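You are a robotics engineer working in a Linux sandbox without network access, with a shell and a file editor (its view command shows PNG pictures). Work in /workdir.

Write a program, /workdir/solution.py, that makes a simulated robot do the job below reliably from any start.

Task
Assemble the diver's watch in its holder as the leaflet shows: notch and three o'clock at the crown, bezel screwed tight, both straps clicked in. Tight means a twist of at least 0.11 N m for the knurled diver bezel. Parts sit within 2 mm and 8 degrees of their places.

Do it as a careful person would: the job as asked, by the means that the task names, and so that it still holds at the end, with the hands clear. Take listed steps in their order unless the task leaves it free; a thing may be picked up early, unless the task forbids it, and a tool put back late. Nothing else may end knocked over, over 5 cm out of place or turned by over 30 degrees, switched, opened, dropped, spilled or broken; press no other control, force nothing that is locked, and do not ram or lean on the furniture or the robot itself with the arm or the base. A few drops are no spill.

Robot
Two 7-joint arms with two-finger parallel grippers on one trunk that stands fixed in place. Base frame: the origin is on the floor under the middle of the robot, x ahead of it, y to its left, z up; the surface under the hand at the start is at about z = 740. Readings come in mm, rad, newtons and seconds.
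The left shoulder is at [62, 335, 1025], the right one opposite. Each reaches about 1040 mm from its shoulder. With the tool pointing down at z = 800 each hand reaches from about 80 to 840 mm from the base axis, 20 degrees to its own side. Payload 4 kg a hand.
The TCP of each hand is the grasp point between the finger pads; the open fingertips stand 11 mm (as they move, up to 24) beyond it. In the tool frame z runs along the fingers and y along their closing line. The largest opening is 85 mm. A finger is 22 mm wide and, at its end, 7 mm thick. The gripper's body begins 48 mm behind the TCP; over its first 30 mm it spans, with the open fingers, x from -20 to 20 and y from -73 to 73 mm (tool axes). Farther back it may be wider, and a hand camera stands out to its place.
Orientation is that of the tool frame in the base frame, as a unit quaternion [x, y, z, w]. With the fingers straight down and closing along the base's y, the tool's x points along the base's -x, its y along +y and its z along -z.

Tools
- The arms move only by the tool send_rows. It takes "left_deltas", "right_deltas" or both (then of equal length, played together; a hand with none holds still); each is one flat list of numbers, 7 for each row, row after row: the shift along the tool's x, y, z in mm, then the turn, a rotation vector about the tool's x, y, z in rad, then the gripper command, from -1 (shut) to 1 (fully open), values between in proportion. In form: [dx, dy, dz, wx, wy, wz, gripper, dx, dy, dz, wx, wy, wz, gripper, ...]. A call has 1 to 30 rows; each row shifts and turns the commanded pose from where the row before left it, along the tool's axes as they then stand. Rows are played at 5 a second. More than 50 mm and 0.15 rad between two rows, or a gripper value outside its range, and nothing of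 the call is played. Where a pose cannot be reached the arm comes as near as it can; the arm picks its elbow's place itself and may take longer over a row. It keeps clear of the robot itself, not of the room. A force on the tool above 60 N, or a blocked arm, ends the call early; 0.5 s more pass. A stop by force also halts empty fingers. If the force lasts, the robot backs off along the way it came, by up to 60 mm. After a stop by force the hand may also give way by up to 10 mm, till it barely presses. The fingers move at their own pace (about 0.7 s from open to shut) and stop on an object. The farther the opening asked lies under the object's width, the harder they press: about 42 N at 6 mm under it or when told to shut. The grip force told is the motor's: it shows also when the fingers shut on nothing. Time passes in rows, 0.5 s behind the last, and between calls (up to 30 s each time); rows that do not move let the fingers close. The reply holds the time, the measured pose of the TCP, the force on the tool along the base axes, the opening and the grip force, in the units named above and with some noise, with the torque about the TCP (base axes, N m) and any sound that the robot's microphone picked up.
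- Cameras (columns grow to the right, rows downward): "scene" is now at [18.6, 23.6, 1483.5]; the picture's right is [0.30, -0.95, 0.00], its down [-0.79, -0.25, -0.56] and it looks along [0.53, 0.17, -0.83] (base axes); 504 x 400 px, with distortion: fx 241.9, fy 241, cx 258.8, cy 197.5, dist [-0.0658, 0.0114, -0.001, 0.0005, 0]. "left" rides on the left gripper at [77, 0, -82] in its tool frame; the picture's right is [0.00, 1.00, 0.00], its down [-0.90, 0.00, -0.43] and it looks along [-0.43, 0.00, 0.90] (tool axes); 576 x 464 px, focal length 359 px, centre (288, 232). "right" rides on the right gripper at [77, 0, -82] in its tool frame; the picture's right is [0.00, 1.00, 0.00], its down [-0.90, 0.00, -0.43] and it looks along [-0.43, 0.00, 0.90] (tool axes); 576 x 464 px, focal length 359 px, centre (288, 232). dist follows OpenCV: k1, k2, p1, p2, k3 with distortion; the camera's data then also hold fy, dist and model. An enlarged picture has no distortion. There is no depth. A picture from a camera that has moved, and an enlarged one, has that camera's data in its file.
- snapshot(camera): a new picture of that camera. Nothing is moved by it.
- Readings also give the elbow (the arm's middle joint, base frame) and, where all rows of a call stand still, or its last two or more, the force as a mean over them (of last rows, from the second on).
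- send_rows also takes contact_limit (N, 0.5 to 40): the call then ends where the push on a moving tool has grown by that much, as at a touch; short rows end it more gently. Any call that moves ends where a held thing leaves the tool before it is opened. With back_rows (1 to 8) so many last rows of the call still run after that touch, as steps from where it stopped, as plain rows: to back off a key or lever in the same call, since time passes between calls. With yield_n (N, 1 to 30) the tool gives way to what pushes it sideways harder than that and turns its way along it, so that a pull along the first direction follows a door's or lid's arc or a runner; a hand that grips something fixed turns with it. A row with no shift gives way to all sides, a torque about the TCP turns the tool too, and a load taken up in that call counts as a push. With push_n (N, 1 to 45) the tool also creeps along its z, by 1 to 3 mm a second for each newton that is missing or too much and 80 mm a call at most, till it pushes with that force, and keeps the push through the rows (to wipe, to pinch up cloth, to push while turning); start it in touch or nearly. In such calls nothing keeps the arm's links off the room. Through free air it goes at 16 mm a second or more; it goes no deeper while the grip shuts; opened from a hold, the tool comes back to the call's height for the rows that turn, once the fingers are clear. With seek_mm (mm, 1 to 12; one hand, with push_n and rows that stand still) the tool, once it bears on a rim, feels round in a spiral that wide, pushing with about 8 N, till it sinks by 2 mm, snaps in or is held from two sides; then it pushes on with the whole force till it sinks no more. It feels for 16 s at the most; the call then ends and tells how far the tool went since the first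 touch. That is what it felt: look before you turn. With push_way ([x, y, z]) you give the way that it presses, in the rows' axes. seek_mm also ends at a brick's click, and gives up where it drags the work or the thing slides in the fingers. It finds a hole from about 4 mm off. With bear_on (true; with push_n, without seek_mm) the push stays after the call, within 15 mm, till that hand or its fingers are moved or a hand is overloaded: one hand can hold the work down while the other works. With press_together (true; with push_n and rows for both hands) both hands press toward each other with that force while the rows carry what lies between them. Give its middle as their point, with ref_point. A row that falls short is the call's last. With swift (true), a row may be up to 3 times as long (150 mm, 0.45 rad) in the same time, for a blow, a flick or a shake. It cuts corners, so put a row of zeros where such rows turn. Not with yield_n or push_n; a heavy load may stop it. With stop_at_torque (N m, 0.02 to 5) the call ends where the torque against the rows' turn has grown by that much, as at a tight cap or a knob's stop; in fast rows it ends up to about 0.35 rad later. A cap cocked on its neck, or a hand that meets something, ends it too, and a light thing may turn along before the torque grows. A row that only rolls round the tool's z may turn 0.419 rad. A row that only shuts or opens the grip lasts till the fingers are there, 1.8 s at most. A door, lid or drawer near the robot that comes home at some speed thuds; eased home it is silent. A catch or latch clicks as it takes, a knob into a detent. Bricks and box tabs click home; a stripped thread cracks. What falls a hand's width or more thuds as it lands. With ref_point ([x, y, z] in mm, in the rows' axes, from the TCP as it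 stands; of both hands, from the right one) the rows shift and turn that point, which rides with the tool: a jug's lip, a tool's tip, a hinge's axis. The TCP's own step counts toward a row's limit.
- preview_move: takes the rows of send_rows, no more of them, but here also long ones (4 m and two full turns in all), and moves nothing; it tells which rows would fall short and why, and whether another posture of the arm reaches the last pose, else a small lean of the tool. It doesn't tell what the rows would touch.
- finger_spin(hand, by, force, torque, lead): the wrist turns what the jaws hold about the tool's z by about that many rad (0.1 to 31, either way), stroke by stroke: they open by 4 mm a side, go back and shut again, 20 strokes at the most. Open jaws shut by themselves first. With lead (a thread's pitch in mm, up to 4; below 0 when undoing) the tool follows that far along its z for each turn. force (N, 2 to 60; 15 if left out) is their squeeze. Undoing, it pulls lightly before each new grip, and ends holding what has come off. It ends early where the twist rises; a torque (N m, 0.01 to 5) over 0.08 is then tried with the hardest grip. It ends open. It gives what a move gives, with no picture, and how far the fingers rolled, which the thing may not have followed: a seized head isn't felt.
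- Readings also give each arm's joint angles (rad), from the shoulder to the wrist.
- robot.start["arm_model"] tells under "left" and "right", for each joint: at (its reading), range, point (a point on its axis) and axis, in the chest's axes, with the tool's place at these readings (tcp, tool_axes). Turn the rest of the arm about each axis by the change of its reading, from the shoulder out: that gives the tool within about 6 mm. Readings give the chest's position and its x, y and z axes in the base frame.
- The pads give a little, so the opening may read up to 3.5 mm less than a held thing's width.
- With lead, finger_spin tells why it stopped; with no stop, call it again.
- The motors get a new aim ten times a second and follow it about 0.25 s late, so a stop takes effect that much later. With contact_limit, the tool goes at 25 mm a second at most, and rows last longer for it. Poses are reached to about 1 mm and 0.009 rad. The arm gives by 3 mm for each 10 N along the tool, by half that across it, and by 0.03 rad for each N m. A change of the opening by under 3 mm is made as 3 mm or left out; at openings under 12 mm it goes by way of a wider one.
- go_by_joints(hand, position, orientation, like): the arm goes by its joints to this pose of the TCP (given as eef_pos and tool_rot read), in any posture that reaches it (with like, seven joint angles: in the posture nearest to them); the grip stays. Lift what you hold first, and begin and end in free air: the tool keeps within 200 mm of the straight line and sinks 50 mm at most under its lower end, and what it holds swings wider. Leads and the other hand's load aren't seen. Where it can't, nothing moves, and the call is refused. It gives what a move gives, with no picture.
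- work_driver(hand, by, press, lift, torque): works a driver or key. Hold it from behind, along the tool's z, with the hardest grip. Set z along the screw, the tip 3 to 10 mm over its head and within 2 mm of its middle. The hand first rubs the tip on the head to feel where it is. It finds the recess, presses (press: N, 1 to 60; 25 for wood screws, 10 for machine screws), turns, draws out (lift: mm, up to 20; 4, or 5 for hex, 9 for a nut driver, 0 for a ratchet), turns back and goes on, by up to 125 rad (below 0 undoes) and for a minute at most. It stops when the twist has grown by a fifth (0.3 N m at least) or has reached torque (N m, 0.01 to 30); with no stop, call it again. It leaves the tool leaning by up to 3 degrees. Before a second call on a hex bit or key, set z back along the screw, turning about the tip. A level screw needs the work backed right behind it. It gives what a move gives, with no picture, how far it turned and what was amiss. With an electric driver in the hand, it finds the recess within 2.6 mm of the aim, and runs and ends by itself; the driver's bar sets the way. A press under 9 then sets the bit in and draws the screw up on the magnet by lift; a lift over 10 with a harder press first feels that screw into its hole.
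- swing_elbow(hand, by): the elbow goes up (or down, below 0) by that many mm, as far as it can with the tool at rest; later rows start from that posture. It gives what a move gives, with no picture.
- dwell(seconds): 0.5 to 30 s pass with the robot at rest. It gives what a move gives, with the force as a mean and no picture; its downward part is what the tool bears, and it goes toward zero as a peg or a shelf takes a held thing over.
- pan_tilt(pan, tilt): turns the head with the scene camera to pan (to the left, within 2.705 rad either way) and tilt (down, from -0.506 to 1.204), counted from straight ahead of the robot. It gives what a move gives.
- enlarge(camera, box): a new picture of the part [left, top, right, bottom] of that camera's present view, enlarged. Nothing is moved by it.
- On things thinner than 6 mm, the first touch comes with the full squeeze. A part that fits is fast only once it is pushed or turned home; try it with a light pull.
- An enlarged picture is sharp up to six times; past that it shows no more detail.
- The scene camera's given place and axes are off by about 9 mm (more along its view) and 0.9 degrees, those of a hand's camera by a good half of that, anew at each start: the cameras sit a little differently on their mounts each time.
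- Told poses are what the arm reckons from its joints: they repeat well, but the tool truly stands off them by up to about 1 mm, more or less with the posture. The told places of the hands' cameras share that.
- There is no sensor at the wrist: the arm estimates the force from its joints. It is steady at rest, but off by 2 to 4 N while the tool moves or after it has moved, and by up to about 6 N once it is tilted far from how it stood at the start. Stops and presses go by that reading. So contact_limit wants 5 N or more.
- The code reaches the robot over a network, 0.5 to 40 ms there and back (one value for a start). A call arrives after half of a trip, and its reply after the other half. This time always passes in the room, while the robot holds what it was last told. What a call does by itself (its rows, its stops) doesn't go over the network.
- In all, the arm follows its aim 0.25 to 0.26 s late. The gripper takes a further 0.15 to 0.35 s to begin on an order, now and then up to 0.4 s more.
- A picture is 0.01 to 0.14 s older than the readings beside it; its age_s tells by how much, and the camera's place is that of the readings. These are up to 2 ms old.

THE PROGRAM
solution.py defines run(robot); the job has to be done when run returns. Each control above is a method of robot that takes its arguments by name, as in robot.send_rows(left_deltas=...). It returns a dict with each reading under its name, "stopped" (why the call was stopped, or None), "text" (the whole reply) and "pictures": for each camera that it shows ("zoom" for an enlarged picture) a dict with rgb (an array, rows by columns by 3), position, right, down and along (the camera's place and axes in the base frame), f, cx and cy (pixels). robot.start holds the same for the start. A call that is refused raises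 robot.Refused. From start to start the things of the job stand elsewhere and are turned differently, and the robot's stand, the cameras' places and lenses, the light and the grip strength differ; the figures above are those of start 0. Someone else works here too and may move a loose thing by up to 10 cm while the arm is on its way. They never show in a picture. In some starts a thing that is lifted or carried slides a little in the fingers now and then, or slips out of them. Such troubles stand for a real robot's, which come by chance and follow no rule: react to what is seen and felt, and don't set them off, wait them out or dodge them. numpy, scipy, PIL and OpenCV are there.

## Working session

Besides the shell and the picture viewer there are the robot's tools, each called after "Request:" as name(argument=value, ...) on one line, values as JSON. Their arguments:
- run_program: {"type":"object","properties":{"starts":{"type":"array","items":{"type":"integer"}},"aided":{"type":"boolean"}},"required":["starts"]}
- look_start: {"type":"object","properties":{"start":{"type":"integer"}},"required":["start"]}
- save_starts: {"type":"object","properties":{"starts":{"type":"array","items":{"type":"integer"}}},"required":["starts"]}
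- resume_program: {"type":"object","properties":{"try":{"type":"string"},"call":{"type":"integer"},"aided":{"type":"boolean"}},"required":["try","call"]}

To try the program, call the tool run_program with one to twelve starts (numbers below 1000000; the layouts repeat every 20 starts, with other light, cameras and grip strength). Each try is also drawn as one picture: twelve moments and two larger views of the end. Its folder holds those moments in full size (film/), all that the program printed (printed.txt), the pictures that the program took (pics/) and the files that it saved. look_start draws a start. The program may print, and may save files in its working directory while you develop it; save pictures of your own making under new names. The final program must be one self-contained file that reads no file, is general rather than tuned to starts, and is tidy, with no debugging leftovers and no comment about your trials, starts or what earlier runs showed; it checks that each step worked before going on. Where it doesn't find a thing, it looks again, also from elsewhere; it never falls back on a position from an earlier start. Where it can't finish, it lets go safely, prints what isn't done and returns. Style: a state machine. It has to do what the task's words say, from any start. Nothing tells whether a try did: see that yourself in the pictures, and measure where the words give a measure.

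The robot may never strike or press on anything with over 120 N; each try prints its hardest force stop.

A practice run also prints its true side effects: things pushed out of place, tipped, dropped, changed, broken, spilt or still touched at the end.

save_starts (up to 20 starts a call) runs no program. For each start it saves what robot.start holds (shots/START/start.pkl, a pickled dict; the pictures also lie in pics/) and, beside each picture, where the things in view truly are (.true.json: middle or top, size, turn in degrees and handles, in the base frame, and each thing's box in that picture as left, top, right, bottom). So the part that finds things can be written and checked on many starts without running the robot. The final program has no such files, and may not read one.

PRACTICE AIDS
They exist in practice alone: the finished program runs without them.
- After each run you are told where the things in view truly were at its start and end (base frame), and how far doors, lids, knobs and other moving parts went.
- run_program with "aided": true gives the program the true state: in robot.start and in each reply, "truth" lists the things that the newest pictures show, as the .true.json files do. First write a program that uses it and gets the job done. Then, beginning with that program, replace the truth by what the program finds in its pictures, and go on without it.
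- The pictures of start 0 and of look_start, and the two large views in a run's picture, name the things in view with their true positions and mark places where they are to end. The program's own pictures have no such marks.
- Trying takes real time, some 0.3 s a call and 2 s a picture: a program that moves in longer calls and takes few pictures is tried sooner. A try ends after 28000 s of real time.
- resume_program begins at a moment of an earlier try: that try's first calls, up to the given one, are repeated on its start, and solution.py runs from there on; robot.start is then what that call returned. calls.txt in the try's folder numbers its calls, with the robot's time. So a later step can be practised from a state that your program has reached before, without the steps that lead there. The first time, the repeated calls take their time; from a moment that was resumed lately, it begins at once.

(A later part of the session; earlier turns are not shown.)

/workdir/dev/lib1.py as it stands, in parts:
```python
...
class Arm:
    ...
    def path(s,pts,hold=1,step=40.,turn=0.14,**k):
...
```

```bash
cd /workdir; sed -n 500,980p src/e_job.py
```

```text
        step, normal = self.step, part.R[:, 2] * np.sign(part.R[2, 2])
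        hinge = unit(np.cross(UP, normal))
        if not step.thing.round:
            hinge = part.R[:, 1] * np.sign(part.R[:, 1] @ hinge)
        fall = np.cross(hinge, normal) * step.width
        run, lean = fall * [1, 1, 0], math.degrees(math.atan2(-fall[2], math.hypot(*fall[:2])))
        width, side = 1.5 * np.linalg.norm(run) + 2 * step.thing.height, closing_along(bearing_of(hinge) + 90)
        for at in sorted({waist.at for waist in step.waists if not waist.spread}) if step.thing.height < 5 else ():
            foot = part(at) + fall / 2
            tool = self.arm.over(foot - run / 4 + UP * max(6, -fall[2] - 13), side, 0)
            tool = tool.shifted(UP * relief.lift(tool(finger_ends(0, width + 9)) - UP))
            bite = (foot - fall - tool([0, 0, tip_length(width)]))[2]
            if bite > 2:
                stood, laid = (Pose(foot, turn(*hinge * (angle - lean))) * Pose(-foot) * part for angle in (90, 65))
                yield 140 - 2 * bite + abs(at[1]) / 5, Grip(tool, width, stood, laid)

    def best_grip(self):
        """The cheapest grip, counting against those that are like one that has failed. None if all are poor."""
        relief, options = self.relief(), [(200 - 30 * len(self.grips_tried) + 50 * self.tries[State.DRAG], None)]
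        for cost, grip in itertools.chain(self.grips(self.part, relief), self.face_grips(self.part, relief)):
            alike = sum(math.dist(grip.tool.p, other.p) < 8 and abs(wrap(grip.tool.yaw - other.yaw, 180)) < 25
                        for other in self.grips_tried)
            options.append((cost + 100 * alike, grip))
        return min(options, key=lambda option: option[0])[1]

    def pick(self):
        arm, step, grip = self.arm, self.step, self.best_grip()
        if not grip:
            return State.SHOVE
        self.grip, waist, part = grip, grip.waist, grip.part
        self.grips_tried.append(grip.tool)
        self.travel_over(grip.tool)
        arm.open_to(grip.width + grip.room)
        arm.move(grip.tool.shifted(UP * 5), step=5, contact_limit=8)
        arm.land(grip.tool.shifted(UP * 0.6 * grip.grounded))
        if grip.grounded:
            arm.shift(-UP * SMALL_STEP)
        arm.open_to(grip.width - step.squeeze if waist else 0)
        if waist and (not arm.holds or arm.width > grip.width + 2.5):
            raise Trouble("the fingers did not get hold of it")
        arm.heard = ""
        if not grip.laid and (step.thing is BEZEL or waist.pitch):      # any turn will do that suits the hand
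            part = part.facing(grip.tool.yaw + (self.seat.yaw - arm.azimuth(self.seat.p) - 75 if waist.pitch else 0))
        self.held = arm.tool.inverse() * part
        if self.onwards is step.put:
            square = turn(x=-math.degrees(math.asin(self.held.R[1, 2]))) @ self.held.R
            self.held = Pose(self.held(waist.at) * [1, 0, 1] - square @ waist.at, square)
        return self.onwards

    def shove(self):
        """If the part has fallen beside a board, push that a little way off, with the shut fingers at its edge."""
        arm, thing, relief = self.arm, self.step.thing, self.relief()
        points = outline(thing.solids, self.part, UP, 3)[0]
        board, pose = min(self.boards, key=lambda each: math.dist(each[1].p, self.part.p), default=(None, self.part))
        x, y, z = pose.local(points).T
        beside = (np.abs(x) < BOARD_HALF[0] + 18) & (np.abs(y) < BOARD_HALF[1] + 10)
        if not board or board in self.shoved or z.min() > -11 or not beside.any():
            return State.DRAG
        sign, side = np.sign(x.mean()), closing_along(pose.yaw)
        for lever in sorted(range(-128, 129, 8), key=lambda lever: abs(lever) + 100 * (lever * y.mean() < 0)):
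            tips = pose([sign * (BOARD_HALF[0] + 12), lever, -14])
            free = not relief.lift(arm.over(tips, side, 0)(finger_ends(0, 4)))
            if free and math.dist(tips, self.part.p) > thing.reach + 16:
                self.shoved.append(board)
                self.reach_down(tips, side)
                arm.shift(pose.R[:, 0] * -sign * (SHOVE + 5), step=4, may_stop=True, contact_limit=15)
                share = (pose.local(arm.tips)[0] - sign * (BOARD_HALF[0] + 7)) / (lever ** 2 + BOARD_HALF[1] ** 2)
                slid = share * BOARD_HALF[1] ** 2, 0.8 * sign * BOARD_HALF[0] * share * lever, 0
                shoved = pose * Pose(slid, turn(z=-math.degrees(share * lever)))
                self.boards[self.boards.index((board, pose))] = board, shoved
                for other in set(board) - {thing}:
                    self.places[other] = [shoved * pose.inverse() * place for place in self.places[other]]
                self.grips_tried = []
                return State.FIND
        return State.DRAG

    def pushes(self, flat, relief):
        """The free ways to push the part, from behind, by its hole or top: cost, the tips' start and way, its goal."""
        thing, shares = self.step.thing, np.linspace(0, 1, 12)[:, None, None]
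        body = flat(np.r_[faces(thing.solids, 2), [(0, y * thing.covers[1], 0) for y in (-1, 1)]])
        edges = outline(thing.solids, self.part, UP, 2)[0]
        hollow, slender = all(getattr(solid, "inner", 0) for solid in thing.solids), thing.reach > 3 * min(thing.covers)
        for bearing in flat.yaw + np.arange(0, 360, 90 if slender else 15):
            along, across, _ = turn(z=bearing).T
            behind = flat.p - along * (((flat.p - body) @ along).max() + (11 if thing.height < 4.5 else 17))
            starts = [flat.p] * hollow + [behind + aside * across for aside in (0, 5, -5, 9, -9, 15, -15)]
            for way in along * np.arange(20, 120, 12)[:, None]:
                steps = relief.under(body + shares * way) - flat.p[2]
                if np.diff((steps > 2).sum(1)).max() > 1:
                    break
                cost, goal = np.linalg.norm(way) + 50 * np.abs(steps).mean(), flat.shifted(way - 7 * along)
                goal.p[2] = relief.under(goal.p)
                for rank, (x, y, _) in enumerate(starts):
                    tips = self.arm.over([x, y, relief.ground], closing_along(bearing), 0)(finger_ends(0, 2))
                    start = np.array([x, y, relief.ground + relief.lift(tips + shares * way)])
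                    away = np.linalg.norm((edges - start)[:, :2], axis=1)
                    if start[2] + LEAST_BITE < edges[away < away.min() + 4, 2].max():
                        yield 3 * rank + cost, start, way, goal
                        break
                else:
                    top = flat([0, 0, thing.height])
                    tips = self.arm.over(top, closing_along(bearing), 0)(finger_ends(0, 2))
                    if thing.clear and not relief.lift(tips + shares * way):
                        yield 100 + cost, top, way, goal

    def drag(self):
        """Push a part that is hemmed in to where the fingers have room, or at least to somewhere else."""
        arm, thing, relief = self.arm, self.step.thing, self.relief()
        heights = outline(thing.solids, self.part, UP, 3)[0][:, 2]
        flat = Pose([*self.part.p[:2], max(heights.min(), relief.ground)], self.part.level().R)
        pushes = sorted(self.pushes(flat, relief), key=lambda push: push[0])
        if not pushes or self.tries[State.DRAG] > 7:
            self.places[thing].pop(0)
            raise Trouble("there is no room for the fingers")
        good = (push for push in pushes if any(cost < 110 for cost, _ in self.grips(push[-1], relief)))
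        _, start, way, goal = next(good, pushes[(self.tries[State.DRAG] - 1) % len(pushes)])
        side = closing_along(bearing_of(way))
        self.reach_down([*start[:2], heights.max() + 5], side)
        arm.feel(-UP, arm.tips[2] - start[2] + 2, 5)
        if arm.tips[2] > start[2] + LEAST_BITE:
            raise Trouble("the fingers do not get down beside it")
        if not (thing.clear and math.dist(start[:2], flat.p[:2]) < 1):      # on its top, they keep pressing
            arm.land(arm.over([*start[:2], max(arm.tips[2], start[2] - 0.5) + 0.8], side, 0), within=1)
        arm.shift(way, step=4, may_stop=True, contact_limit=20)
        self.places[thing], self.grips_tried = [goal, self.part.level()], []
        return State.FIND

    def free_spot(self, hand, tool, part):
        """The shift that takes a held part to the nearest place where it lies flat and can be taken again."""
        step, relief, waist = self.step, self.relief(), self.step.waists[0]
        (half_x, half_y), span = np.add(step.thing.covers, 3), step.width / 2 + 18
        flat = Pose([*part.p[:2], outline(step.thing.solids, part, UP, 3)[0][:, 2].min()], part.level().R)
        body = flat(faces([box(-half_x, half_x, -half_y, half_y, 0, 0)], 2)) - flat.p
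        regrip = flat * Pose((*waist.at[:2], 0), turn(z=waist.side))
        hands = np.r_[tool(finger_ends(hand.width, 15)), regrip(faces([box(-14, 14, -span, span, 0, 0)], 2))] - flat.p
        x, y = grid(self.holder.p[0] - 110, self.holder.p[0] + 130, self.holder.p[1] - 260, self.holder.p[1] + 220, 5)
        under, beside = (relief.under(np.c_[x, y][:, None] + points[:, :2]) for points in (body, hands))
        spots = np.c_[x, y, under.max(1)]
        uneven = np.ptp(under, 1) + (beside - np.maximum(hands[:, 2], 0) - spots[:, 2:]).max(1, initial=0)
        leans = np.abs([(self.arm.lean(spot), hand.lean(spot)) for spot in spots]).max(1)
        off_board = np.interp(spots[:, 2] - self.holder.p[2], (MAT, BOARD_TOP, STAND), (1, 0, 100))
        wrists = spots - flat.p + tool.p - WRIST_TO_TIPS * tool.R[:, 2]
        near_wall = np.maximum(wrists[:, :2] - [self.bench[1, 0], self.arm.shoulder[1]], 0).sum(1)
        afar = 40 * max(0, self.tries[State.SET_ASIDE] - 1)             # the last place did not do
        costs = np.abs(np.linalg.norm(spots - part.p, axis=1) - afar) + 300 * (leans + uneven + off_board + near_wall)
        return spots[costs.argmin()] - flat.p

    def lay_down(self, hand, tool, part):
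        """Take a part, held as by that tool, to a free place, lower it until it bears, and let go."""
        shift = self.free_spot(hand, tool, part)
        goal = tool.shifted(shift + UP * 7)
        hand.rise(self.holder.p[2] + CLEAR + 5 - hand.tips[2])
        hand.cross_to(goal.shifted(UP * 45))
        hand.move(goal, step=5, contact_limit=8)
        hand.feel(-UP, 25, 2.5)
        hand.relax()
        hand.open_to(hand.width + 9)
        self.places[self.step.thing].insert(0, part.level().shifted(shift))
        self.grips_tried = []

    def set_aside(self):
        """Lay a part that leant or was hemmed in on a free place, to take it properly from there."""
        self.arm.rise(self.holder.p[2] + CLEAR - self.lowest(self.arm.aim))
        self.lay_down(self.arm, self.grip.laid * self.held.inverse(), self.grip.laid)
        self.held = None
        if self.tries[State.SET_ASIDE] > 3:
            raise Trouble("it does not come to lie flat")
        return State.FIND

    def second_grip(self):
        """How the other hand can take the part from the far side: a tool pose in the part's frame, and the width."""
        step, options = self.step, []
        for waist, half_turn in itertools.product(step.waists, (0, 180)):
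            if waist.upturned != self.grip.waist.upturned and not (waist.ahead or waist.pitch or waist.spread):
                axes = turn(z=waist.side + half_turn) @ (np.eye(3) if waist.upturned else DOWN)
                tool = Pose(waist.at, axes) * Pose((0, 0, step.depth - tip_length(waist.width)))
                theirs, ours = (self.held * tool)(finger_ends(waist.width, 12)), finger_ends(self.arm.width, 12)
                gap = cdist(theirs, ours).min()
                score = min(gap, 15) + (self.arm.aim * self.held * tool).R[0, 0] - waist.cost / 10
                options.append((score, tool, waist.width))
        return max(options, key=lambda option: option[0])[1:]

    def hand_over(self):
        """Hold the part out to the other hand, which takes it from the far side. Returns its pose in that hand."""
        arm, helper = self.arm, self.helper
        arm.cross_to(Pose(MEETING, turn(z=-90) @ turn(y=-90) @ DOWN @ turn(z=-45)))
        self.need_hold()
        taking, width = self.second_grip()
        goal, helper.opening = arm.tool * self.held * taking, width + 12
        helper.cross_to(goal * Pose((0, 0, -90)))
        helper.move(goal * Pose((0, 0, -10)), step=10)
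        helper.feel(goal.R[:, 2], 11, 3)
        helper.open_to(width - self.step.squeeze - 2)
        if not helper.holds:
            helper.open_to(width + 12)
            raise Trouble("the other hand did not get hold of it")
        arm.open_to(arm.width + 12)
        self.held = None
        return taking.inverse()

    def turn_over(self):
        """Pass the part to the other hand, which then has it right way up, and have that lay it down."""
        arm, helper = self.arm, self.helper
        self.travel_over(arm.waiting_by(MEETING))
        try:
            helper.cross_to(helper.waiting_by(MEETING))
            held = self.hand_over()
        finally:
            arm.stand_up(MEETING)
            helper.stand_up(MEETING)
        try:
            self.lay_down(helper, helper.aim, helper.aim * held)
        finally:
            helper.open_to(helper.width + 9)
            helper.park()
        self.tries[State.CLICK] = 0
        if self.tries[State.TURN_OVER] > 3:
            raise Trouble("it does not come to lie right way up")
        return State.FIND

    def set_down(self):
        """Lower the part as far as the fingers can go with it, and let it drop the rest."""
        arm, step = self.arm, self.step
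        goal = self.carry_to(self.seat.shifted(UP * 0.3))
        if step.inside:
            tips = goal([(*at, tip_length(arm.width)) for at in corners(11, arm.width / 2)])
            goal = goal.shifted(UP * max(0, self.holder.p[2] + RIM - tips[:, 2].min()))
        arm.move(goal.shifted(UP * 8), step=6, rest=0)
        arm.land(goal)
        return self.let_go()

    def slide_in(self):
        """Line the crown's stem up with the hole, and push it in until the knob meets the case."""
        arm, outwards, run_up = self.arm, self.case.R[:, 0], 17.5
        goal = self.carry_to(self.seat.shifted(outwards * run_up))
        arm.move(goal.shifted(3 * outwards), step=5, contact_limit=12)
        arm.land(goal, back=outwards)
        arm.feel(-outwards, run_up + 4, 3.5)
        if self.seat.local((arm.tool * self.held).p)[0] > 1.5:
            arm.move(goal.shifted(3 * outwards), step=4)
            raise Trouble("the stem does not go into its hole")
        arm.shift(outwards * ((arm.tool.p - arm.aim.p) @ outwards - 0.5), step=4)
        return self.let_go()

    def lay_on(self):
        """Lower the part until it bears on the case. A strap comes in at a slant, past the bezel's edge."""
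        arm = self.arm
        back = unit(UP + 0.3 * self.outwards)
        above, width = self.rest.shifted(5 * back), arm.width
        goal = self.carry_to(above)
        arm.move(goal.shifted(5 * back), step=6, rest=0)
        arm.land(goal, back=back, askew=0.35)
        if arm.width > width + 2:             # squashed rubber has sprung back
            self.measure_hold()
            arm.land(above * self.held.inverse(), back=back, askew=0.35)
        arm.feel(-back, 9, 3)
        at = self.grip.waist.at
        if self.rest.local(arm.tool(self.held(at)))[2] - at[2] > 1.2:
            raise Trouble("it catches on the case")
        arm.relax()
        return self.let_go()

    def check(self):
        """Look whether the part has come to rest at its seat."""
        step = self.step
        between = (self.seat.p + self.holder.p) / 2 + UP * 6
        views = self.views_of(between, self.holder.yaw, 70 + math.hypot(*step.seat[:2]))
        self.places[step.thing].insert(0, self.seat)
        try:
            self.measure_case(views)
        finally:
            self.placed = False
        if step.thing is CASE:
            lugs = turned_to_key(views, CASE, self.case)[0]
            if abs(wrap(lugs.yaw - self.case.yaw, 180)) < 10 and hole_is_ahead(views[-1], self.case):
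                return State.NEXT
            self.case = None
            raise Trouble("the crown's hole points the wrong way")
        if step.thing.clear:
            return State.FEEL
        self.part, met = find_near(views, step.thing, self.rest, (1, 0, 0) if step.thing is CROWN else UP, self.watch)
        off = self.rest.inverse() * self.part
        if met < step.thing.sure or tint(views, step.thing, self.part) < LEAST_TINT:
            raise Trouble("it is not at its seat")
        if step.thing is CROWN:
            self.placed = math.hypot(*off.p[1:]) < 3
        else:
            self.placed = np.linalg.norm(off.p) < (1.8 if step.inside else 2.5) and off.tilt < 3.5 and abs(off.yaw) < 6
        if not self.placed:
            if not step.inside or self.tries[State.CENTRE] > 3:
                raise Trouble("it lies askew")
            self.placed = True
            return State.CENTRE
        if step.fasten is State.CLICK and not self.is_square and self.tries[State.SQUARE] < 5:
            return State.SQUARE
        if step.fasten is State.CLICK and abs(off.yaw) > 0.6 + 0.12 * self.tries[State.CENTRE]:
            return State.CENTRE
        return step.fasten

    def feel(self):
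        """The clear crystal cannot be told from the rings under it, so feel whether it is there, and how high."""
        top = self.seat([0, 0, self.step.thing.top])
        low = self.touch(top + UP * 8.5, self.holder.yaw, top[2] - 1.5) < top[2] + 0.7
        if low and (not self.troubles or self.tries[State.CENTRE] > 1):     # it may have fallen with an edge on the rim
            return State.NEXT
        if self.tries[State.CENTRE] > 5:
            raise Trouble("it lies askew")
        self.part, self.placed = self.seat.shifted(turn(z=90 * self.tries[State.CENTRE])[:, 0]), True
        return State.CENTRE

    def centre(self):
        """Close the fingers round the part's seat: that lines up a strap, and makes a part drop in from the rim."""
        arm, step, off = self.arm, self.step, self.part.p - self.case.p
        if step.inside:
            side = closing_along(bearing_of(off))
            tips, width, room = self.case([0, 0, RIM]), step.width, 40
        else:
            tips, side, width, room = self.seat.p + 15 * self.outwards - UP, self.case.yaw + 90, 20.5, 11
        self.travel(tips, side)
        arm.open_to(width + room)
        arm.move(arm.over(tips + UP * 5, side, width), step=5, contact_limit=12)
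        arm.land(arm.over(tips, side, width))
        arm.open_to(width)
        arm.open_to(width + 8)
        return State.CHECK

    def tighten(self):
        """Screw the bezel down in strokes that keep clear of the crown, until it takes a firm twist."""
        arm, step, tips = self.arm, self.step, self.case([0, 0, BEZEL_GRIP])
        start, end = (arm.over(tips, self.holder.yaw + swing, step.width) for swing in (48, -48))
        self.travel(tips, start.yaw)
        snug, idle = False, []
        for _ in range(24):
            arm.open_to(step.width + 8)
            idle.append(arm.twist)
            arm.land(start, within=0.5)
            idle.append(arm.twist)
            if not snug:
                arm.open_to(step.width - step.squeeze - 0.7)
                snug = arm.move(end, turn_step=5.7, may_stop=True, stop_at_torque=0.2)
                continue
            arm.open_to(step.width - 10)
            twists = [0] * 8                  # a single reading is too noisy to go by
            for angle in range(3, 96, 3):
                arm.move(Pose(start.p, turn(z=-angle) @ start.R), rest=2)
                twists.append(arm.twist - np.mean(idle))
                if np.mean(twists[-3:]) > 0.28 or np.mean(twists[-8:]) > 0.22:
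                    arm.move(Pose(start.p, turn(z=4.5 - angle) @ start.R))
                    arm.open_to(step.width + 8)
                    return State.NEXT
            snug = False
        raise Trouble("the bezel does not get tight")

    @property
    def is_square(self):
        """The case stands straight, and against the pins opposite the next strap, so that a click cannot turn it."""
        return (abs(wrap(self.case.yaw - self.holder.yaw)) < 0.7
                and math.dist(self.case.p, self.holder.p - CASE_PLAY * self.outwards) < 0.7)

    def square(self):
        """Take the watch by its bezel and set it straight in the play that the holder gives it."""
        arm = self.arm
        self.measure_case()
        for _ in range(3):
            if self.is_square:
                break
            tips = self.holder([0, 0, BEZEL_GRIP]) - (CASE_PLAY + 1.5) * self.outwards
            arm.open_to(BEZEL_WIDTH + 8)
            arm.land(arm.over(self.case([0, 0, BEZEL_GRIP]), self.case.yaw, BEZEL_WIDTH))
            arm.open_to(BEZEL_WIDTH - 3)
            arm.move(arm.over(tips, self.holder.yaw, BEZEL_WIDTH))
            arm.open_to(BEZEL_WIDTH + 8)
            self.measure_case()
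        return State.NUDGE if not self.steps else State.CHECK if self.placed else State.FIND

    def click(self):
        """Press the strap's end down between the lugs, leaning on the bezel so that the case cannot tip."""
        arm, side, outwards, across = self.arm, self.case.yaw + 90, self.outwards, self.case.R[:, 0]
        above, slant = self.case.p + outwards * 36 + UP * 10, 0.35 + 0.1 * min(self.tries[State.CLICK], 3)
        self.placed = False                   # if it does not click, it is laid on afresh
        self.reach_down(above + UP * 3, side)
        arm.land(arm.over(above, side, 0))
        arm.move(rest=2)
        course, idle, push, leaning = arm.tips, arm.force, np.zeros(3), False
        for _ in range(18):
            if "snap" in arm.heard or push[2] > 46:
                break
            inwards = np.clip((max(5, slant * (push[2] + 4)) - push @ outwards) / 1.5, -2, 3)
            aside = np.clip((0.25 * push + 2.5 * (course - arm.tips)) @ across, -1, 1)
            arm.shift(-UP * SMALL_STEP - outwards * inwards + across * aside, rest=2)
            push = arm.force - idle
            if not leaning and push @ outwards > 3:                     # from here on, a drag would turn the case
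                course, leaning = arm.tips - SIDEWAYS_GIVE * across, True
        arm.move(Pose(arm.tool.p + outwards, arm.aim.R), step=4)
        if "snap" not in arm.heard:
            raise Trouble("it does not click in")
        return State.NEXT

    def next(self):
        self.steps.pop(0)
        self.placed, self.troubles, self.tries, self.grips_tried, self.stray = False, 0, Counter(), [], None
        return State.SQUARE if BEZEL in dict(self.watch) else State.FIND

    # ------------------------------------------------------------ the whole watch

    def nudge(self):
        """Push the crown home with the edge of the shut fingers, and draw back slowly so that it does not sag."""
        arm, outwards = self.arm, self.case.R[:, 0]
        home = self.case([CROWN_END + 11, 0, 2 if self.tries[State.NUDGE] == 1 else -2])    # half out, it hangs lower
        self.reach_down(home + 14 * outwards, self.case.yaw)
        goal = arm.over(home, self.case.yaw, 0)
        arm.move(goal.shifted(3 * outwards), step=2.5)
        arm.feel(-outwards, 14, 5)
        out = self.holder.local(arm.tips)[0] - 11 - CROWN_END + CASE_PLAY
        arm.move(goal.shifted(3 * outwards), step=0.4, rest=2)
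        if out < -3:
            self.steps, self.placed = self.steps or [CROWN_STEP], False
            raise Trouble("the crown is not in the case")
        if out > 1.5:
            raise Trouble("the crown does not go home")
        self.measure_case()
        return State.NEXT if self.steps else State.REVIEW

    def review(self):
        """Nothing holds the crown in, so look whether it has stayed."""
        views = self.views_of(self.holder([10, 0, 6]), self.holder.yaw, 80)
        self.measure_case(views)
        others = dict(self.watch)
        seat = others.pop(CROWN)
        crown, met = find_near(views, CROWN, seat, (1, 0, 0), others.items())
        if met < CROWN.sure or tint(views, CROWN, crown) < LEAST_TINT or np.linalg.norm(crown.p - seat.p) > 1.5:
            raise Trouble("the crown is not at its seat")
        print("The watch is assembled.")
        return State.LEAVE

    # ------------------------------------------------------------ trouble and ending

    def recover(self):
        """Get the hand free, and choose where to take up the work again."""
        arm = self.arm
        behind = arm.set_out - arm.tool.p
        arm.relax()
        if not self.calibrated:
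            return State.FIND_HOLDER
        if not self.steps:
            return State.NUDGE
        if self.held is not None and arm.holds:
            if self.tries[self.step.put] in (4, 8):                     # a fresh grip may do better
                self.grip.laid = self.grip.laid or self.grip.part
            if self.case and self.onwards is self.step.put:
                self.measure_case()
            return self.onwards
        if self.held is not None:
            late = unit(behind) * min(35, np.linalg.norm(behind))       # a loss is noticed a moment later
            self.lost_at, self.held = (arm.tool * self.held).level().shifted(late), None
            self.lost_at.p[2] = self.holder.p[2] + STAND
            self.places[self.step.thing], self.placed = [], True        # it may have fallen into its seat
        arm.open_to(max(arm.opening, self.step.width + 8))
        arm.unwind()
        return State.CHECK if self.placed else State.FIND

    def give_up(self):
        """Put back what the hand holds."""
        arm = self.arm
        print("Not done:", ", ".join(step.thing.name for step in self.steps) or "the last look at the crown")
        arm.relax()
        if self.held is not None and arm.holds:
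            arm.move(self.carry_to(self.part), step=4, may_stop=True, contact_limit=8)
        return State.LEAVE

    def leave(self):
        arm = self.arm
        arm.open_to(max(arm.opening, arm.width + 8))
        arm.rise(TABLE_Z + 170 - arm.tips[2])
        return State.END


def run(robot):
    Assembly(robot).run()
```

```bash
cd /workdir; cat src/d_arm.py; ls runs/095_start282/pics | tail -50
```

```text
# ---------------------------------------------------------------- the arm

DOWN = np.diag([1.0, -1.0, -1.0])      # fingers down, the camera on the side of +x
UPRIGHT_REACH = (245.0, 705.0)         # nearer to the shoulder or farther from it, the hand has to lean
WRIST_TURN = 140.0                     # how far to either side of the arm's direction the camera can stand
WRIST_TO_TIPS = 330.0
SMALL_STEP = 2.3                       # the shortest step that the arm follows well


def closing_along(bearing):
    """To which side the camera stands when the fingers close along a bearing."""
    return wrap(bearing + 115, 180) - 25


class Trouble(Exception):
    """Something did not go as planned."""


class Arm:
    """An arm with its gripper and camera. Keeps track of the pose that it has commanded."""

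    def __init__(self, robot, hand):
        self.robot, self.hand, self.reading, self.heard = robot, hand, robot.start, ""
        self.aim = self.tool
        self.set_out = self.aim.p             # where the last move began
        self.opening = min(self.width, 85.0)
        chest = Pose(robot.start["chest position"], np.array(robot.start["chest axes"]).T)
        self.shoulder = chest(robot.start["arm_model"][hand]["point"][1])
        picture = robot.start["pictures"][hand]
        self.told_mount = self.tool.inverse() * self.camera_of(picture)
        self.camera = Camera(self.told_mount)
        self.frame = np.array(picture["rgb"].shape[1::-1])
        self.focus, self.centre = picture["f"], np.array([picture["cx"], picture["cy"]])

    def read(self, name):
        return self.reading.get(f"{self.hand}_{name}")

    @staticmethod
    def camera_of(picture):
        axes = np.c_[picture["right"], picture["down"], picture["along"]]
        return Pose(picture["position"], Rotation.from_matrix(axes).as_matrix())

    @property
    def tool(self):
        return Pose(self.read("eef_pos"), Rotation.from_quat(self.read("tool_rot")).as_matrix())

    @property
    def width(self):
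        return self.read("width")

    @property
    def tips(self):
        return self.tool([0, 0, tip_length(self.width)])

    @property
    def force(self):
        return np.array(self.read("mean force") or self.read("wrist_force"))

    @property
    def twist(self):
        return self.read("moment")[2]

    @property
    def holds(self):
        return self.read("grip_force") > 2.5 and self.width > 3

    def call(self, control, **arguments):
        reply = getattr(self.robot, control)(**arguments)
        self.heard += "".join(line for line in reply["text"].splitlines() if line.startswith("heard"))
        if "left_eef_pos" in reply:
            self.reading = reply
        return reply

    def bearing(self, pose):
        """To which side of the hand the camera stands, within the range that the wrist can turn through."""
        middle = -15 if self.hand == "left" else 50
        return wrap(pose.yaw - middle) + middle

    def azimuth(self, point):
        return bearing_of(np.subtract(point[:2], self.shoulder[:2]))

    def lean(self, point):
        """How far the fingers have to tip outwards to reach a point."""
        away = math.dist(point[:2], self.shoulder[:2])
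        return math.degrees(math.asin(np.clip((away - np.clip(away, *UPRIGHT_REACH)) / WRIST_TO_TIPS, -0.5, 0.5)))

    def over(self, tips, side, width, pitch=0):
        """The tool's pose with the fingertips at a point and the camera to that side.

        With a pitch the fingers point that much towards the side, and their low corners are at the point.
        """
        azimuth = self.azimuth(tips)
        if pitch:
            return Pose(tips, turn(z=side) @ turn(y=-pitch) @ DOWN) * Pose((11, 0, -tip_length(width)))
        axes = turn(z=azimuth) @ turn(y=-self.lean(tips)) @ turn(z=side - azimuth) @ DOWN
        return Pose(tips, axes) * Pose((0, 0, -tip_length(width)))

    def way_to(self, goal, step, turn_step):
        """Evenly spaced poses from the commanded one to a goal, turning the way that the wrist can."""
        start, sides = self.aim, (self.bearing(self.aim), self.bearing(goal))
        first, last = turn(z=-sides[0]) @ start.R, turn(z=-sides[1]) @ goal.R
        nod = Rotation.from_matrix(last @ first.T).as_rotvec(degrees=True)
        count = math.ceil(max(np.linalg.norm(goal.p - start.p) / step,
                              (abs(sides[1] - sides[0]) + np.linalg.norm(nod)) / turn_step, 0.5))
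        return [Pose(start.p + share * (goal.p - start.p),
                     turn(z=sides[0] + share * (sides[1] - sides[0])) @ turn(*(share * nod)) @ first)
                for share in np.arange(1, count + 1) / count]

    def rows_to(self, goal, step, turn_step):
        for pose in self.way_to(goal, step, turn_step):
            change, self.aim = self.aim.inverse() * pose, pose
            yield [*change.p, *Rotation.from_matrix(change.R).as_rotvec()]

    def move(self, *goals, step=25.0, turn_step=8.0, rest=1, may_stop=False, **options):
        """Go through the goals, then stand still for some rows. Tells whether the move was stopped."""
        self.set_out = self.aim.p
        rows = [row for goal in goals for row in self.rows_to(goal, step, turn_step)] + [[0] * 6] * rest
        fell_short = False
        for first in range(0, len(rows), 30):
            numbers = [float(v) for row in rows[first:first + 30] for v in (*row, self.opening / 42.5 - 1)]
            reply = self.call("send_rows", **{f"{self.hand}_deltas": numbers}, **options)
            if reply["stopped"]:
                self.aim = self.tool
                if may_stop:
                    return True
                raise Trouble(reply["stopped"])
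            fell_short |= "out of reach" in reply["text"]
        if fell_short:
            miss, self.aim = self.aim.inverse() * self.tool, self.tool
            if not may_stop and (np.linalg.norm(miss.p) > 4 or Rotation.from_matrix(miss.R).magnitude() > 0.05):
                raise Trouble("the place is out of reach")
        return False

    def cross_to(self, goal):
        """Move in legs, and raise the elbow whenever a turn of the hand has swung it out towards the wall."""
        outside = self.hand == "left" and max(self.aim.p[1], goal.p[1]) > self.shoulder[1]
        for leg in self.way_to(goal, *((100, 24) if outside else (1000, 48))):
            elbow = Pose(self.shoulder, turn(z=self.azimuth(self.tool.p))).local(self.read("elbow"))
            if elbow[1] > (12 if outside else 20) and self.hand == "left" and self.tool.tilt < 30:
                self.call("swing_elbow", hand=self.hand, by=40)
            self.move(leg)

    def swing_to(self, goal):
        """Go by the joints, into the posture that has the elbow up and so away from any wall."""
        azimuth = math.radians(self.azimuth(goal.p))
        posture = [-azimuth, 0.4, 0, 1.8, 0, 1, azimuth - math.radians(self.bearing(goal))]
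        stopped = self.call("go_by_joints", hand=self.hand, position=goal.p.tolist(), like=posture,
                            orientation=Rotation.from_matrix(goal.R).as_quat().tolist())["stopped"]
        self.aim = self.tool
        if stopped:
            raise Trouble(stopped)
        self.move(rest=2)

    def waiting_by(self, point):
        """A pose with the fingers down, out of the other hand's way, from which to turn and point at that place."""
        return self.over([point[0] - 80, self.shoulder[1], point[2] + 60], 0, 0)

    def stand_up(self, point):
        """If the fingers point sideways at that place, draw them back and turn them down."""
        if self.tool.tilt > 45:
            self.move(self.tool * Pose((0, 0, -60)), step=10, may_stop=True)
            self.cross_to(self.waiting_by(point))

    def shift(self, by, **options):
        return self.move(self.aim.shifted(by), **options)

    def relax(self):
        """Stop pushing: command the pose that the hand has."""
        self.move(Pose(self.tool.p, self.aim.R), step=4, may_stop=True)

    def rise(self, by):
        """Straight up, gently when it is not far."""
        if by > 1:
            self.shift(UP * by, step=6 if by < 40 else 12, rest=0)

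    def open_to(self, width):
        if abs(width - self.opening) > 0.1:
            self.opening = float(np.clip(width, 0, 85))
            if self.move(rest=3, may_stop=True):
                self.move(rest=3, may_stop=True)

    def land(self, goal, within=0.3, askew=2.0, back=UP):
        """Come to a pose exactly: each approach scatters a little, so repeat it until one is good."""
        tips = [0, 0, tip_length(self.width)]
        short = 0
        for attempt in range(12):
            self.move(goal.shifted(3 * back), goal, step=6)
            miss, turned = self.tool(tips) - goal(tips), wrap(self.tool.yaw - goal.yaw)
            if max(math.hypot(*miss[:2]) / within, abs(turned) / askew) < 1 + attempt / 12 and abs(miss[2]) < 0.4:
                return
            short = short + 1 if miss @ back > 1 else 0
            if short > 2 or miss @ back > 2.5 and self.force @ back > 3:
                break
            share = max(0.3, 0.8 / (attempt + 1))
            self.aim = Pose(self.aim.p + share * miss, turn(z=share * turned) @ self.aim.R)
        if np.linalg.norm(miss) > 1:
            raise Trouble("something is in the way of the hand")

    def feel(self, way, depth, limit):
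        """Step along a way until the push has grown to the limit. Returns the push."""
        self.move(rest=2)
        idle, push, count = self.force, 0.0, math.ceil(depth / SMALL_STEP)
        for _ in range(count):
            self.shift(way * SMALL_STEP, rest=2)
            push = (idle - self.force) @ way
            if push > limit:
                break
        return push

    def picture(self, corner, share):
        """An enlarged picture of a share of the camera's view, from that corner on."""
        corner = np.clip(corner, 0, (1 - share) * self.frame)
        bounds = [round(v) for v in (*corner, *(corner + share * self.frame))]
        picture = self.call("enlarge", camera=self.hand, box=bounds)["pictures"]["zoom"]
        axes = self.camera_of(picture).R @ self.told_mount.R.T
        return View(self.camera, picture, Pose(self.tool.p, axes), self.width)

    def look(self, point, size):
        """An enlarged picture that shows at least size mm round a point."""
        seen = (self.tool * self.camera.mount).local(point)
        share = np.clip(self.focus * size / seen[2] / self.frame[1], 1 / 6, 1)
        return self.picture(self.centre + self.focus * seen[:2] / seen[2] - share * self.frame / 2, share)

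    def unwind(self, goal=None):
        """Lift the empty hand and give the arm its usual posture, where it is or high above a pose of the tool."""
        self.shift(UP * max(0, TABLE_Z + 150 - self.tips[2]), step=12, may_stop=True)
        self.open_to(85)
        self.swing_to(goal.shifted(UP * 130) if goal else self.over(self.tips + UP * 30, 0, 85))

    def look_down_from(self, eye):
        """Enlarged pictures that together show all there is under a place, bar the strip behind the fingers."""
        self.rise(TABLE_Z + 150 - self.tips[2])
        self.open_to(85)
        self.swing_to(Pose(eye, turn(z=-90) @ DOWN) * self.told_mount.inverse())
        views = [self.picture(self.frame * [across, down], 0.38) for down in (0, 0.36) for across in (0, 0.31, 0.62)]
        self.swing_to(self.over([*eye[:2], TABLE_Z + 180], 0, 85))
        return views

    def park(self):
        """Up and out of the other hand's way, to its own side."""
        self.rise(TABLE_Z + 260 - self.tips[2])
        self.cross_to(Pose([self.aim.p[0], 1.15 * self.shoulder[1], self.aim.p[2]], self.aim.R))


495_zoom.json
495_zoom.png
497_zoom.json
497_zoom.png
523_zoom.json
523_zoom.png
525_zoom.json
525_zoom.png
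537_zoom.json
537_zoom.png
539_zoom.json
539_zoom.png
543_zoom.json
543_zoom.png
545_zoom.json
545_zoom.png
573_zoom.json
573_zoom.png
575_zoom.json
575_zoom.png
592_zoom.json
592_zoom.png
594_zoom.json
594_zoom.png
607_zoom.json
607_zoom.png
621_zoom.json
621_zoom.png
623_zoom.json
623_zoom.png
648_zoom.json
648_zoom.png
650_zoom.json
650_zoom.png
665_zoom.json
665_zoom.png
667_zoom.json
667_zoom.png
676_zoom.json
676_zoom.png
678_zoom.json
678_zoom.png
690_zoom.json
690_zoom.png
693_zoom.json
693_zoom.png
695_zoom.json
695_zoom.png
697_zoom.json
697_zoom.png
```

```bash
cd /workdir; python3 - <<'E'
import cv2, numpy as np
ids=[573,575,592,594,607,621,623,648,650,665,667,676]
ims=[]
for i in ids:
    im=cv2.imread(f'runs/095_start282/pics/{i}_zoom.png'); im=cv2.resize(im,(480,387)); cv2.putText(im,str(i),(8,24),0,.8,(0,255,255),2); ims.append(im)
cv2.imwrite('/tmp/s282.png',np.vstack([np.hstack(ims[k:k+4]) for k in (0,4,8)]))
E
cat runs/095_start282/pics/573_zoom.json; sed -n 440,500p runs/095_start282/calls.txt | tr '\n' ';'
```

```text
{"position": [508.6, 34.5, 889.2], "right": [0.277, -0.9608, 0.0039], "down": [-0.8663, -0.248, 0.4336], "along": [-0.4157, -0.1235, -0.9011], "f": 388.1, "cx": 264.5, "cy": 250.9, "age_s": 0.092}440 584.3 s send_rows;441 585.4 s send_rows;442 586.5 s send_rows;443 587.6 s send_rows;444 588.5 s send_rows;445 590.1 s send_rows;446 591.4 s send_rows;447 593.3 s send_rows;448 595.2 s send_rows;449 595.2 s enlarge;450 596.6 s send_rows;451 596.6 s enlarge;452 600.6 s send_rows;453 602.6 s send_rows;454 604.5 s send_rows;455 605.6 s send_rows;456 606.7 s send_rows;457 607.9 s send_rows;458 609.0 s send_rows;459 610.1 s send_rows;460 611.2 s send_rows;461 612.3 s send_rows;462 613.4 s send_rows;463 614.4 s send_rows;464 615.5 s send_rows;465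 616.6 s send_rows;466 617.7 s send_rows;467 618.8 s send_rows;468 620.0 s send_rows;469 621.1 s send_rows;470 622.2 s send_rows;471 623.3 s send_rows;472 625.0 s send_rows;473 626.1 s send_rows;474 628.1 s send_rows;475 630.0 s send_rows;476 630.0 s enlarge;477 631.3 s send_rows;478 631.4 s enlarge;479 634.6 s send_rows;480 636.1 s send_rows;481 637.2 s send_rows;482 638.3 s send_rows;483 639.4 s send_rows;484 641.2 s send_rows;485 642.1 s send_rows;486 643.6 s send_rows;487 644.5 s send_rows;488 645.9 s send_rows;489 645.9 s enlarge;490 647.2 s send_rows;491 647.2 s enlarge;492 650.4 s send_rows;493 652.1 s send_rows;494 653.9 s send_rows;495 653.9 s enlarge;496 655.2 s send_rows;497 655.2 s enlarge;498 686.4 s send_rows;499 688.1 s send_rows;500 689.8 s send_rows;
```

View /tmp/s282.png

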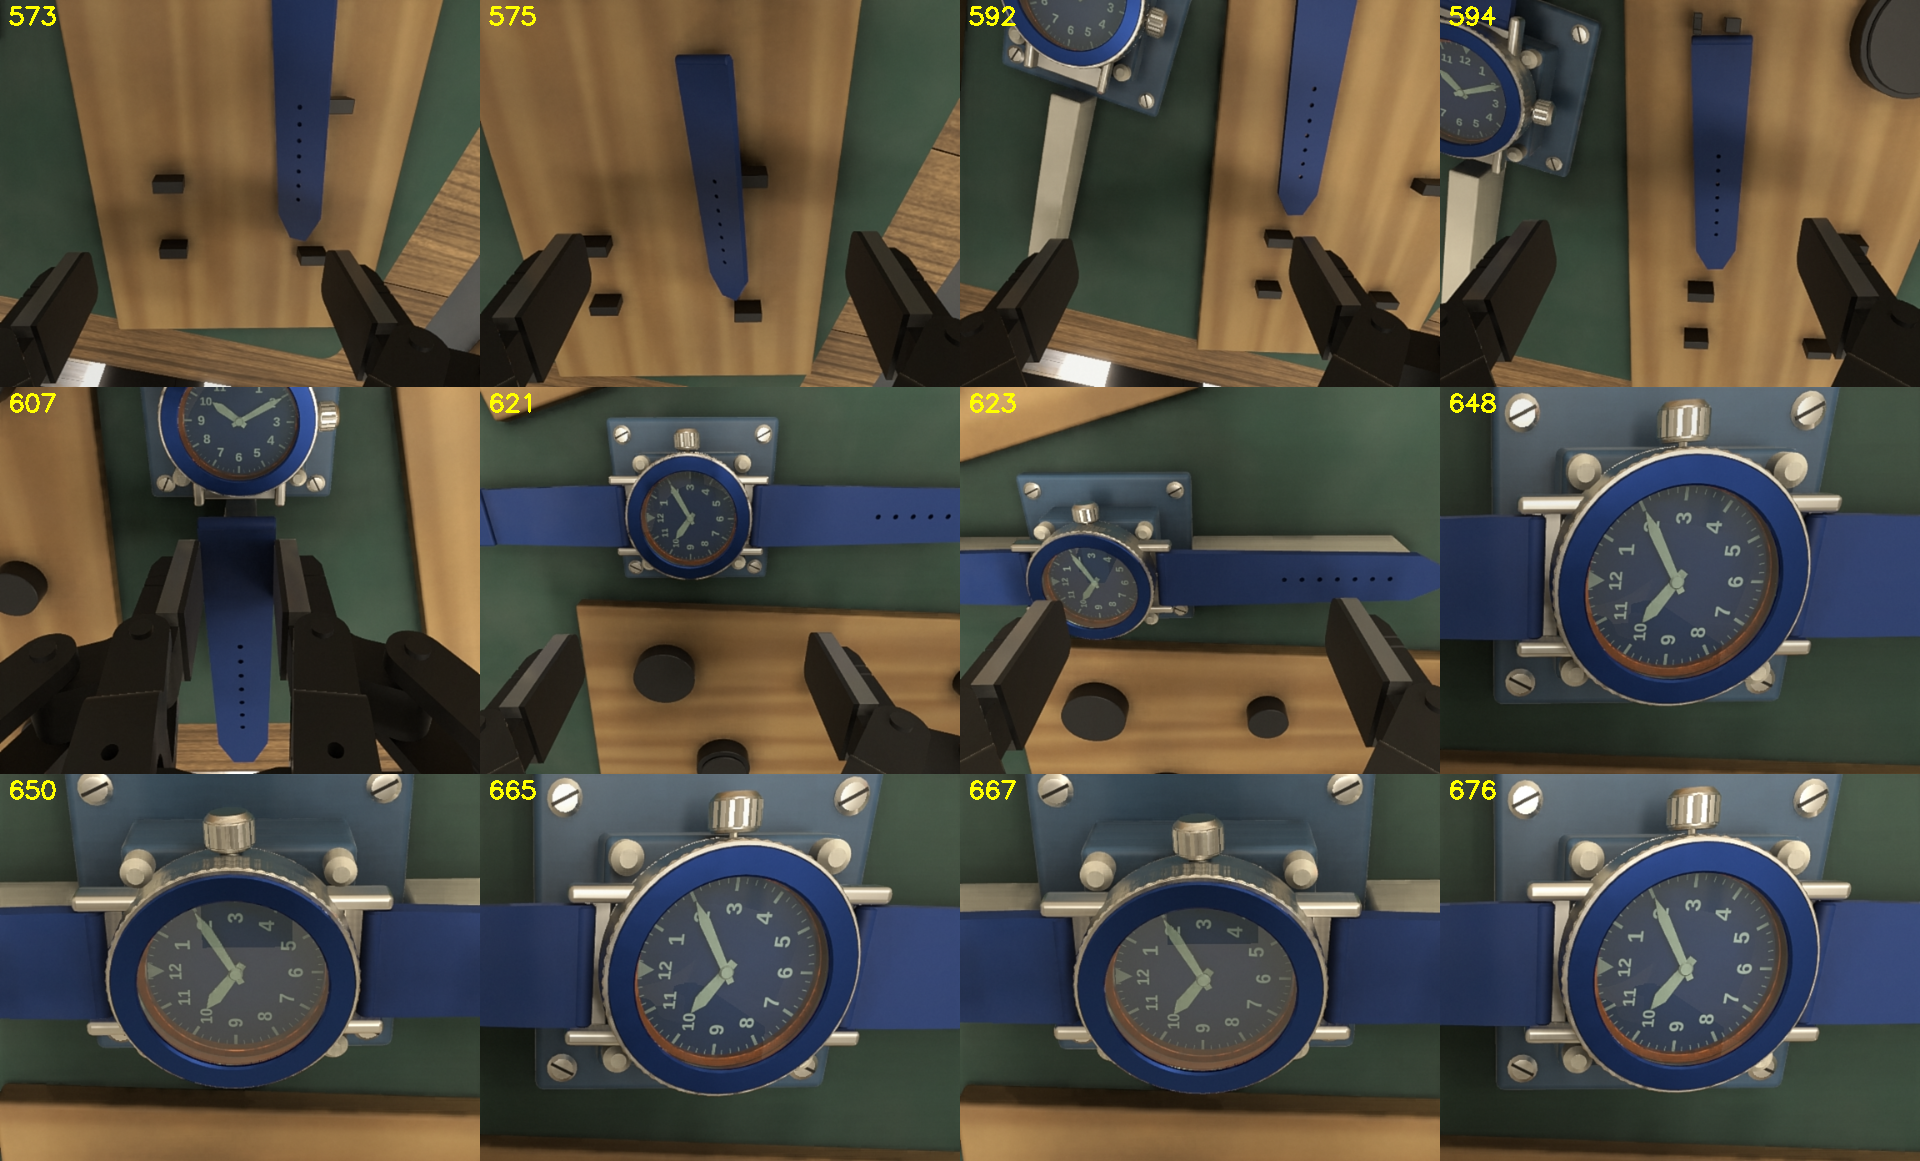

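```bash
cd /workdir; ls runs/095_start282/pics | grep png | tr '\n' ' '; python3 - <<'E'
import cv2, numpy as np, glob, os
ids=sorted(int(os.path.basename(f)[:3]) for f in glob.glob('runs/095_start282/pics/*_zoom.png'))
ids=[i for i in ids if 400<=i<=575][-12:]
ims=[]
for i in ids:
    im=cv2.imread(f'runs/095_start282/pics/{i:03d}_zoom.png'); im=cv2.resize(im,(480,387)); cv2.putText(im,str(i),(8,24),0,.8,(0,255,255),2); ims.append(im)
cv2.imwrite('/tmp/s282.png',np.vstack([np.hstack(ims[k:k+4]) for k in (0,4,8)]))
E
```

```text
000_left.png 000_right.png 000_scene.png 006_zoom.png 007_zoom.png 008_zoom.png 009_zoom.png 010_zoom.png 011_zoom.png 016_zoom.png 018_zoom.png 022_zoom.png 024_zoom.png 032_zoom.png 035_zoom.png 039_zoom.png 059_zoom.png 062_zoom.png 066_zoom.png 082_zoom.png 093_zoom.png 095_zoom.png 103_zoom.png 106_zoom.png 124_zoom.png 131_zoom.png 133_zoom.png 136_zoom.png 139_zoom.png 149_zoom.png 160_zoom.png 163_zoom.png 166_zoom.png 168_zoom.png 184_zoom.png 206_zoom.png 208_zoom.png 222_zoom.png 224_zoom.png 231_zoom.png 235_zoom.png 251_zoom.png 258_zoom.png 261_zoom.png 263_zoom.png 266_zoom.png 282_zoom.png 292_zoom.png 294_zoom.png 307_zoom.png 309_zoom.png 321_zoom.png 335_zoom.png 337_zoom.png 438_zoom.png 440_zoom.png 455_zoom.png 458_zoom.png 462_zoom.png 464_zoom.png 477_zoom.png 482_zoom.png 495_zoom.png 497_zoom.png 523_zoom.png 525_zoom.png 537_zoom.png 539_zoom.png 543_zoom.png 545_zoom.png 573_zoom.png 575_zoom.png 592_zoom.png 594_zoom.png 607_zoom.png 621_zoom.png 623_zoom.png 648_zoom.png 650_zoom.png 665_zoom.png 667_zoom.png 676_zoom.png 678_zoom.png 690_zoom.png 693_zoom.png 695_zoom.png 697_zoom.png 
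```

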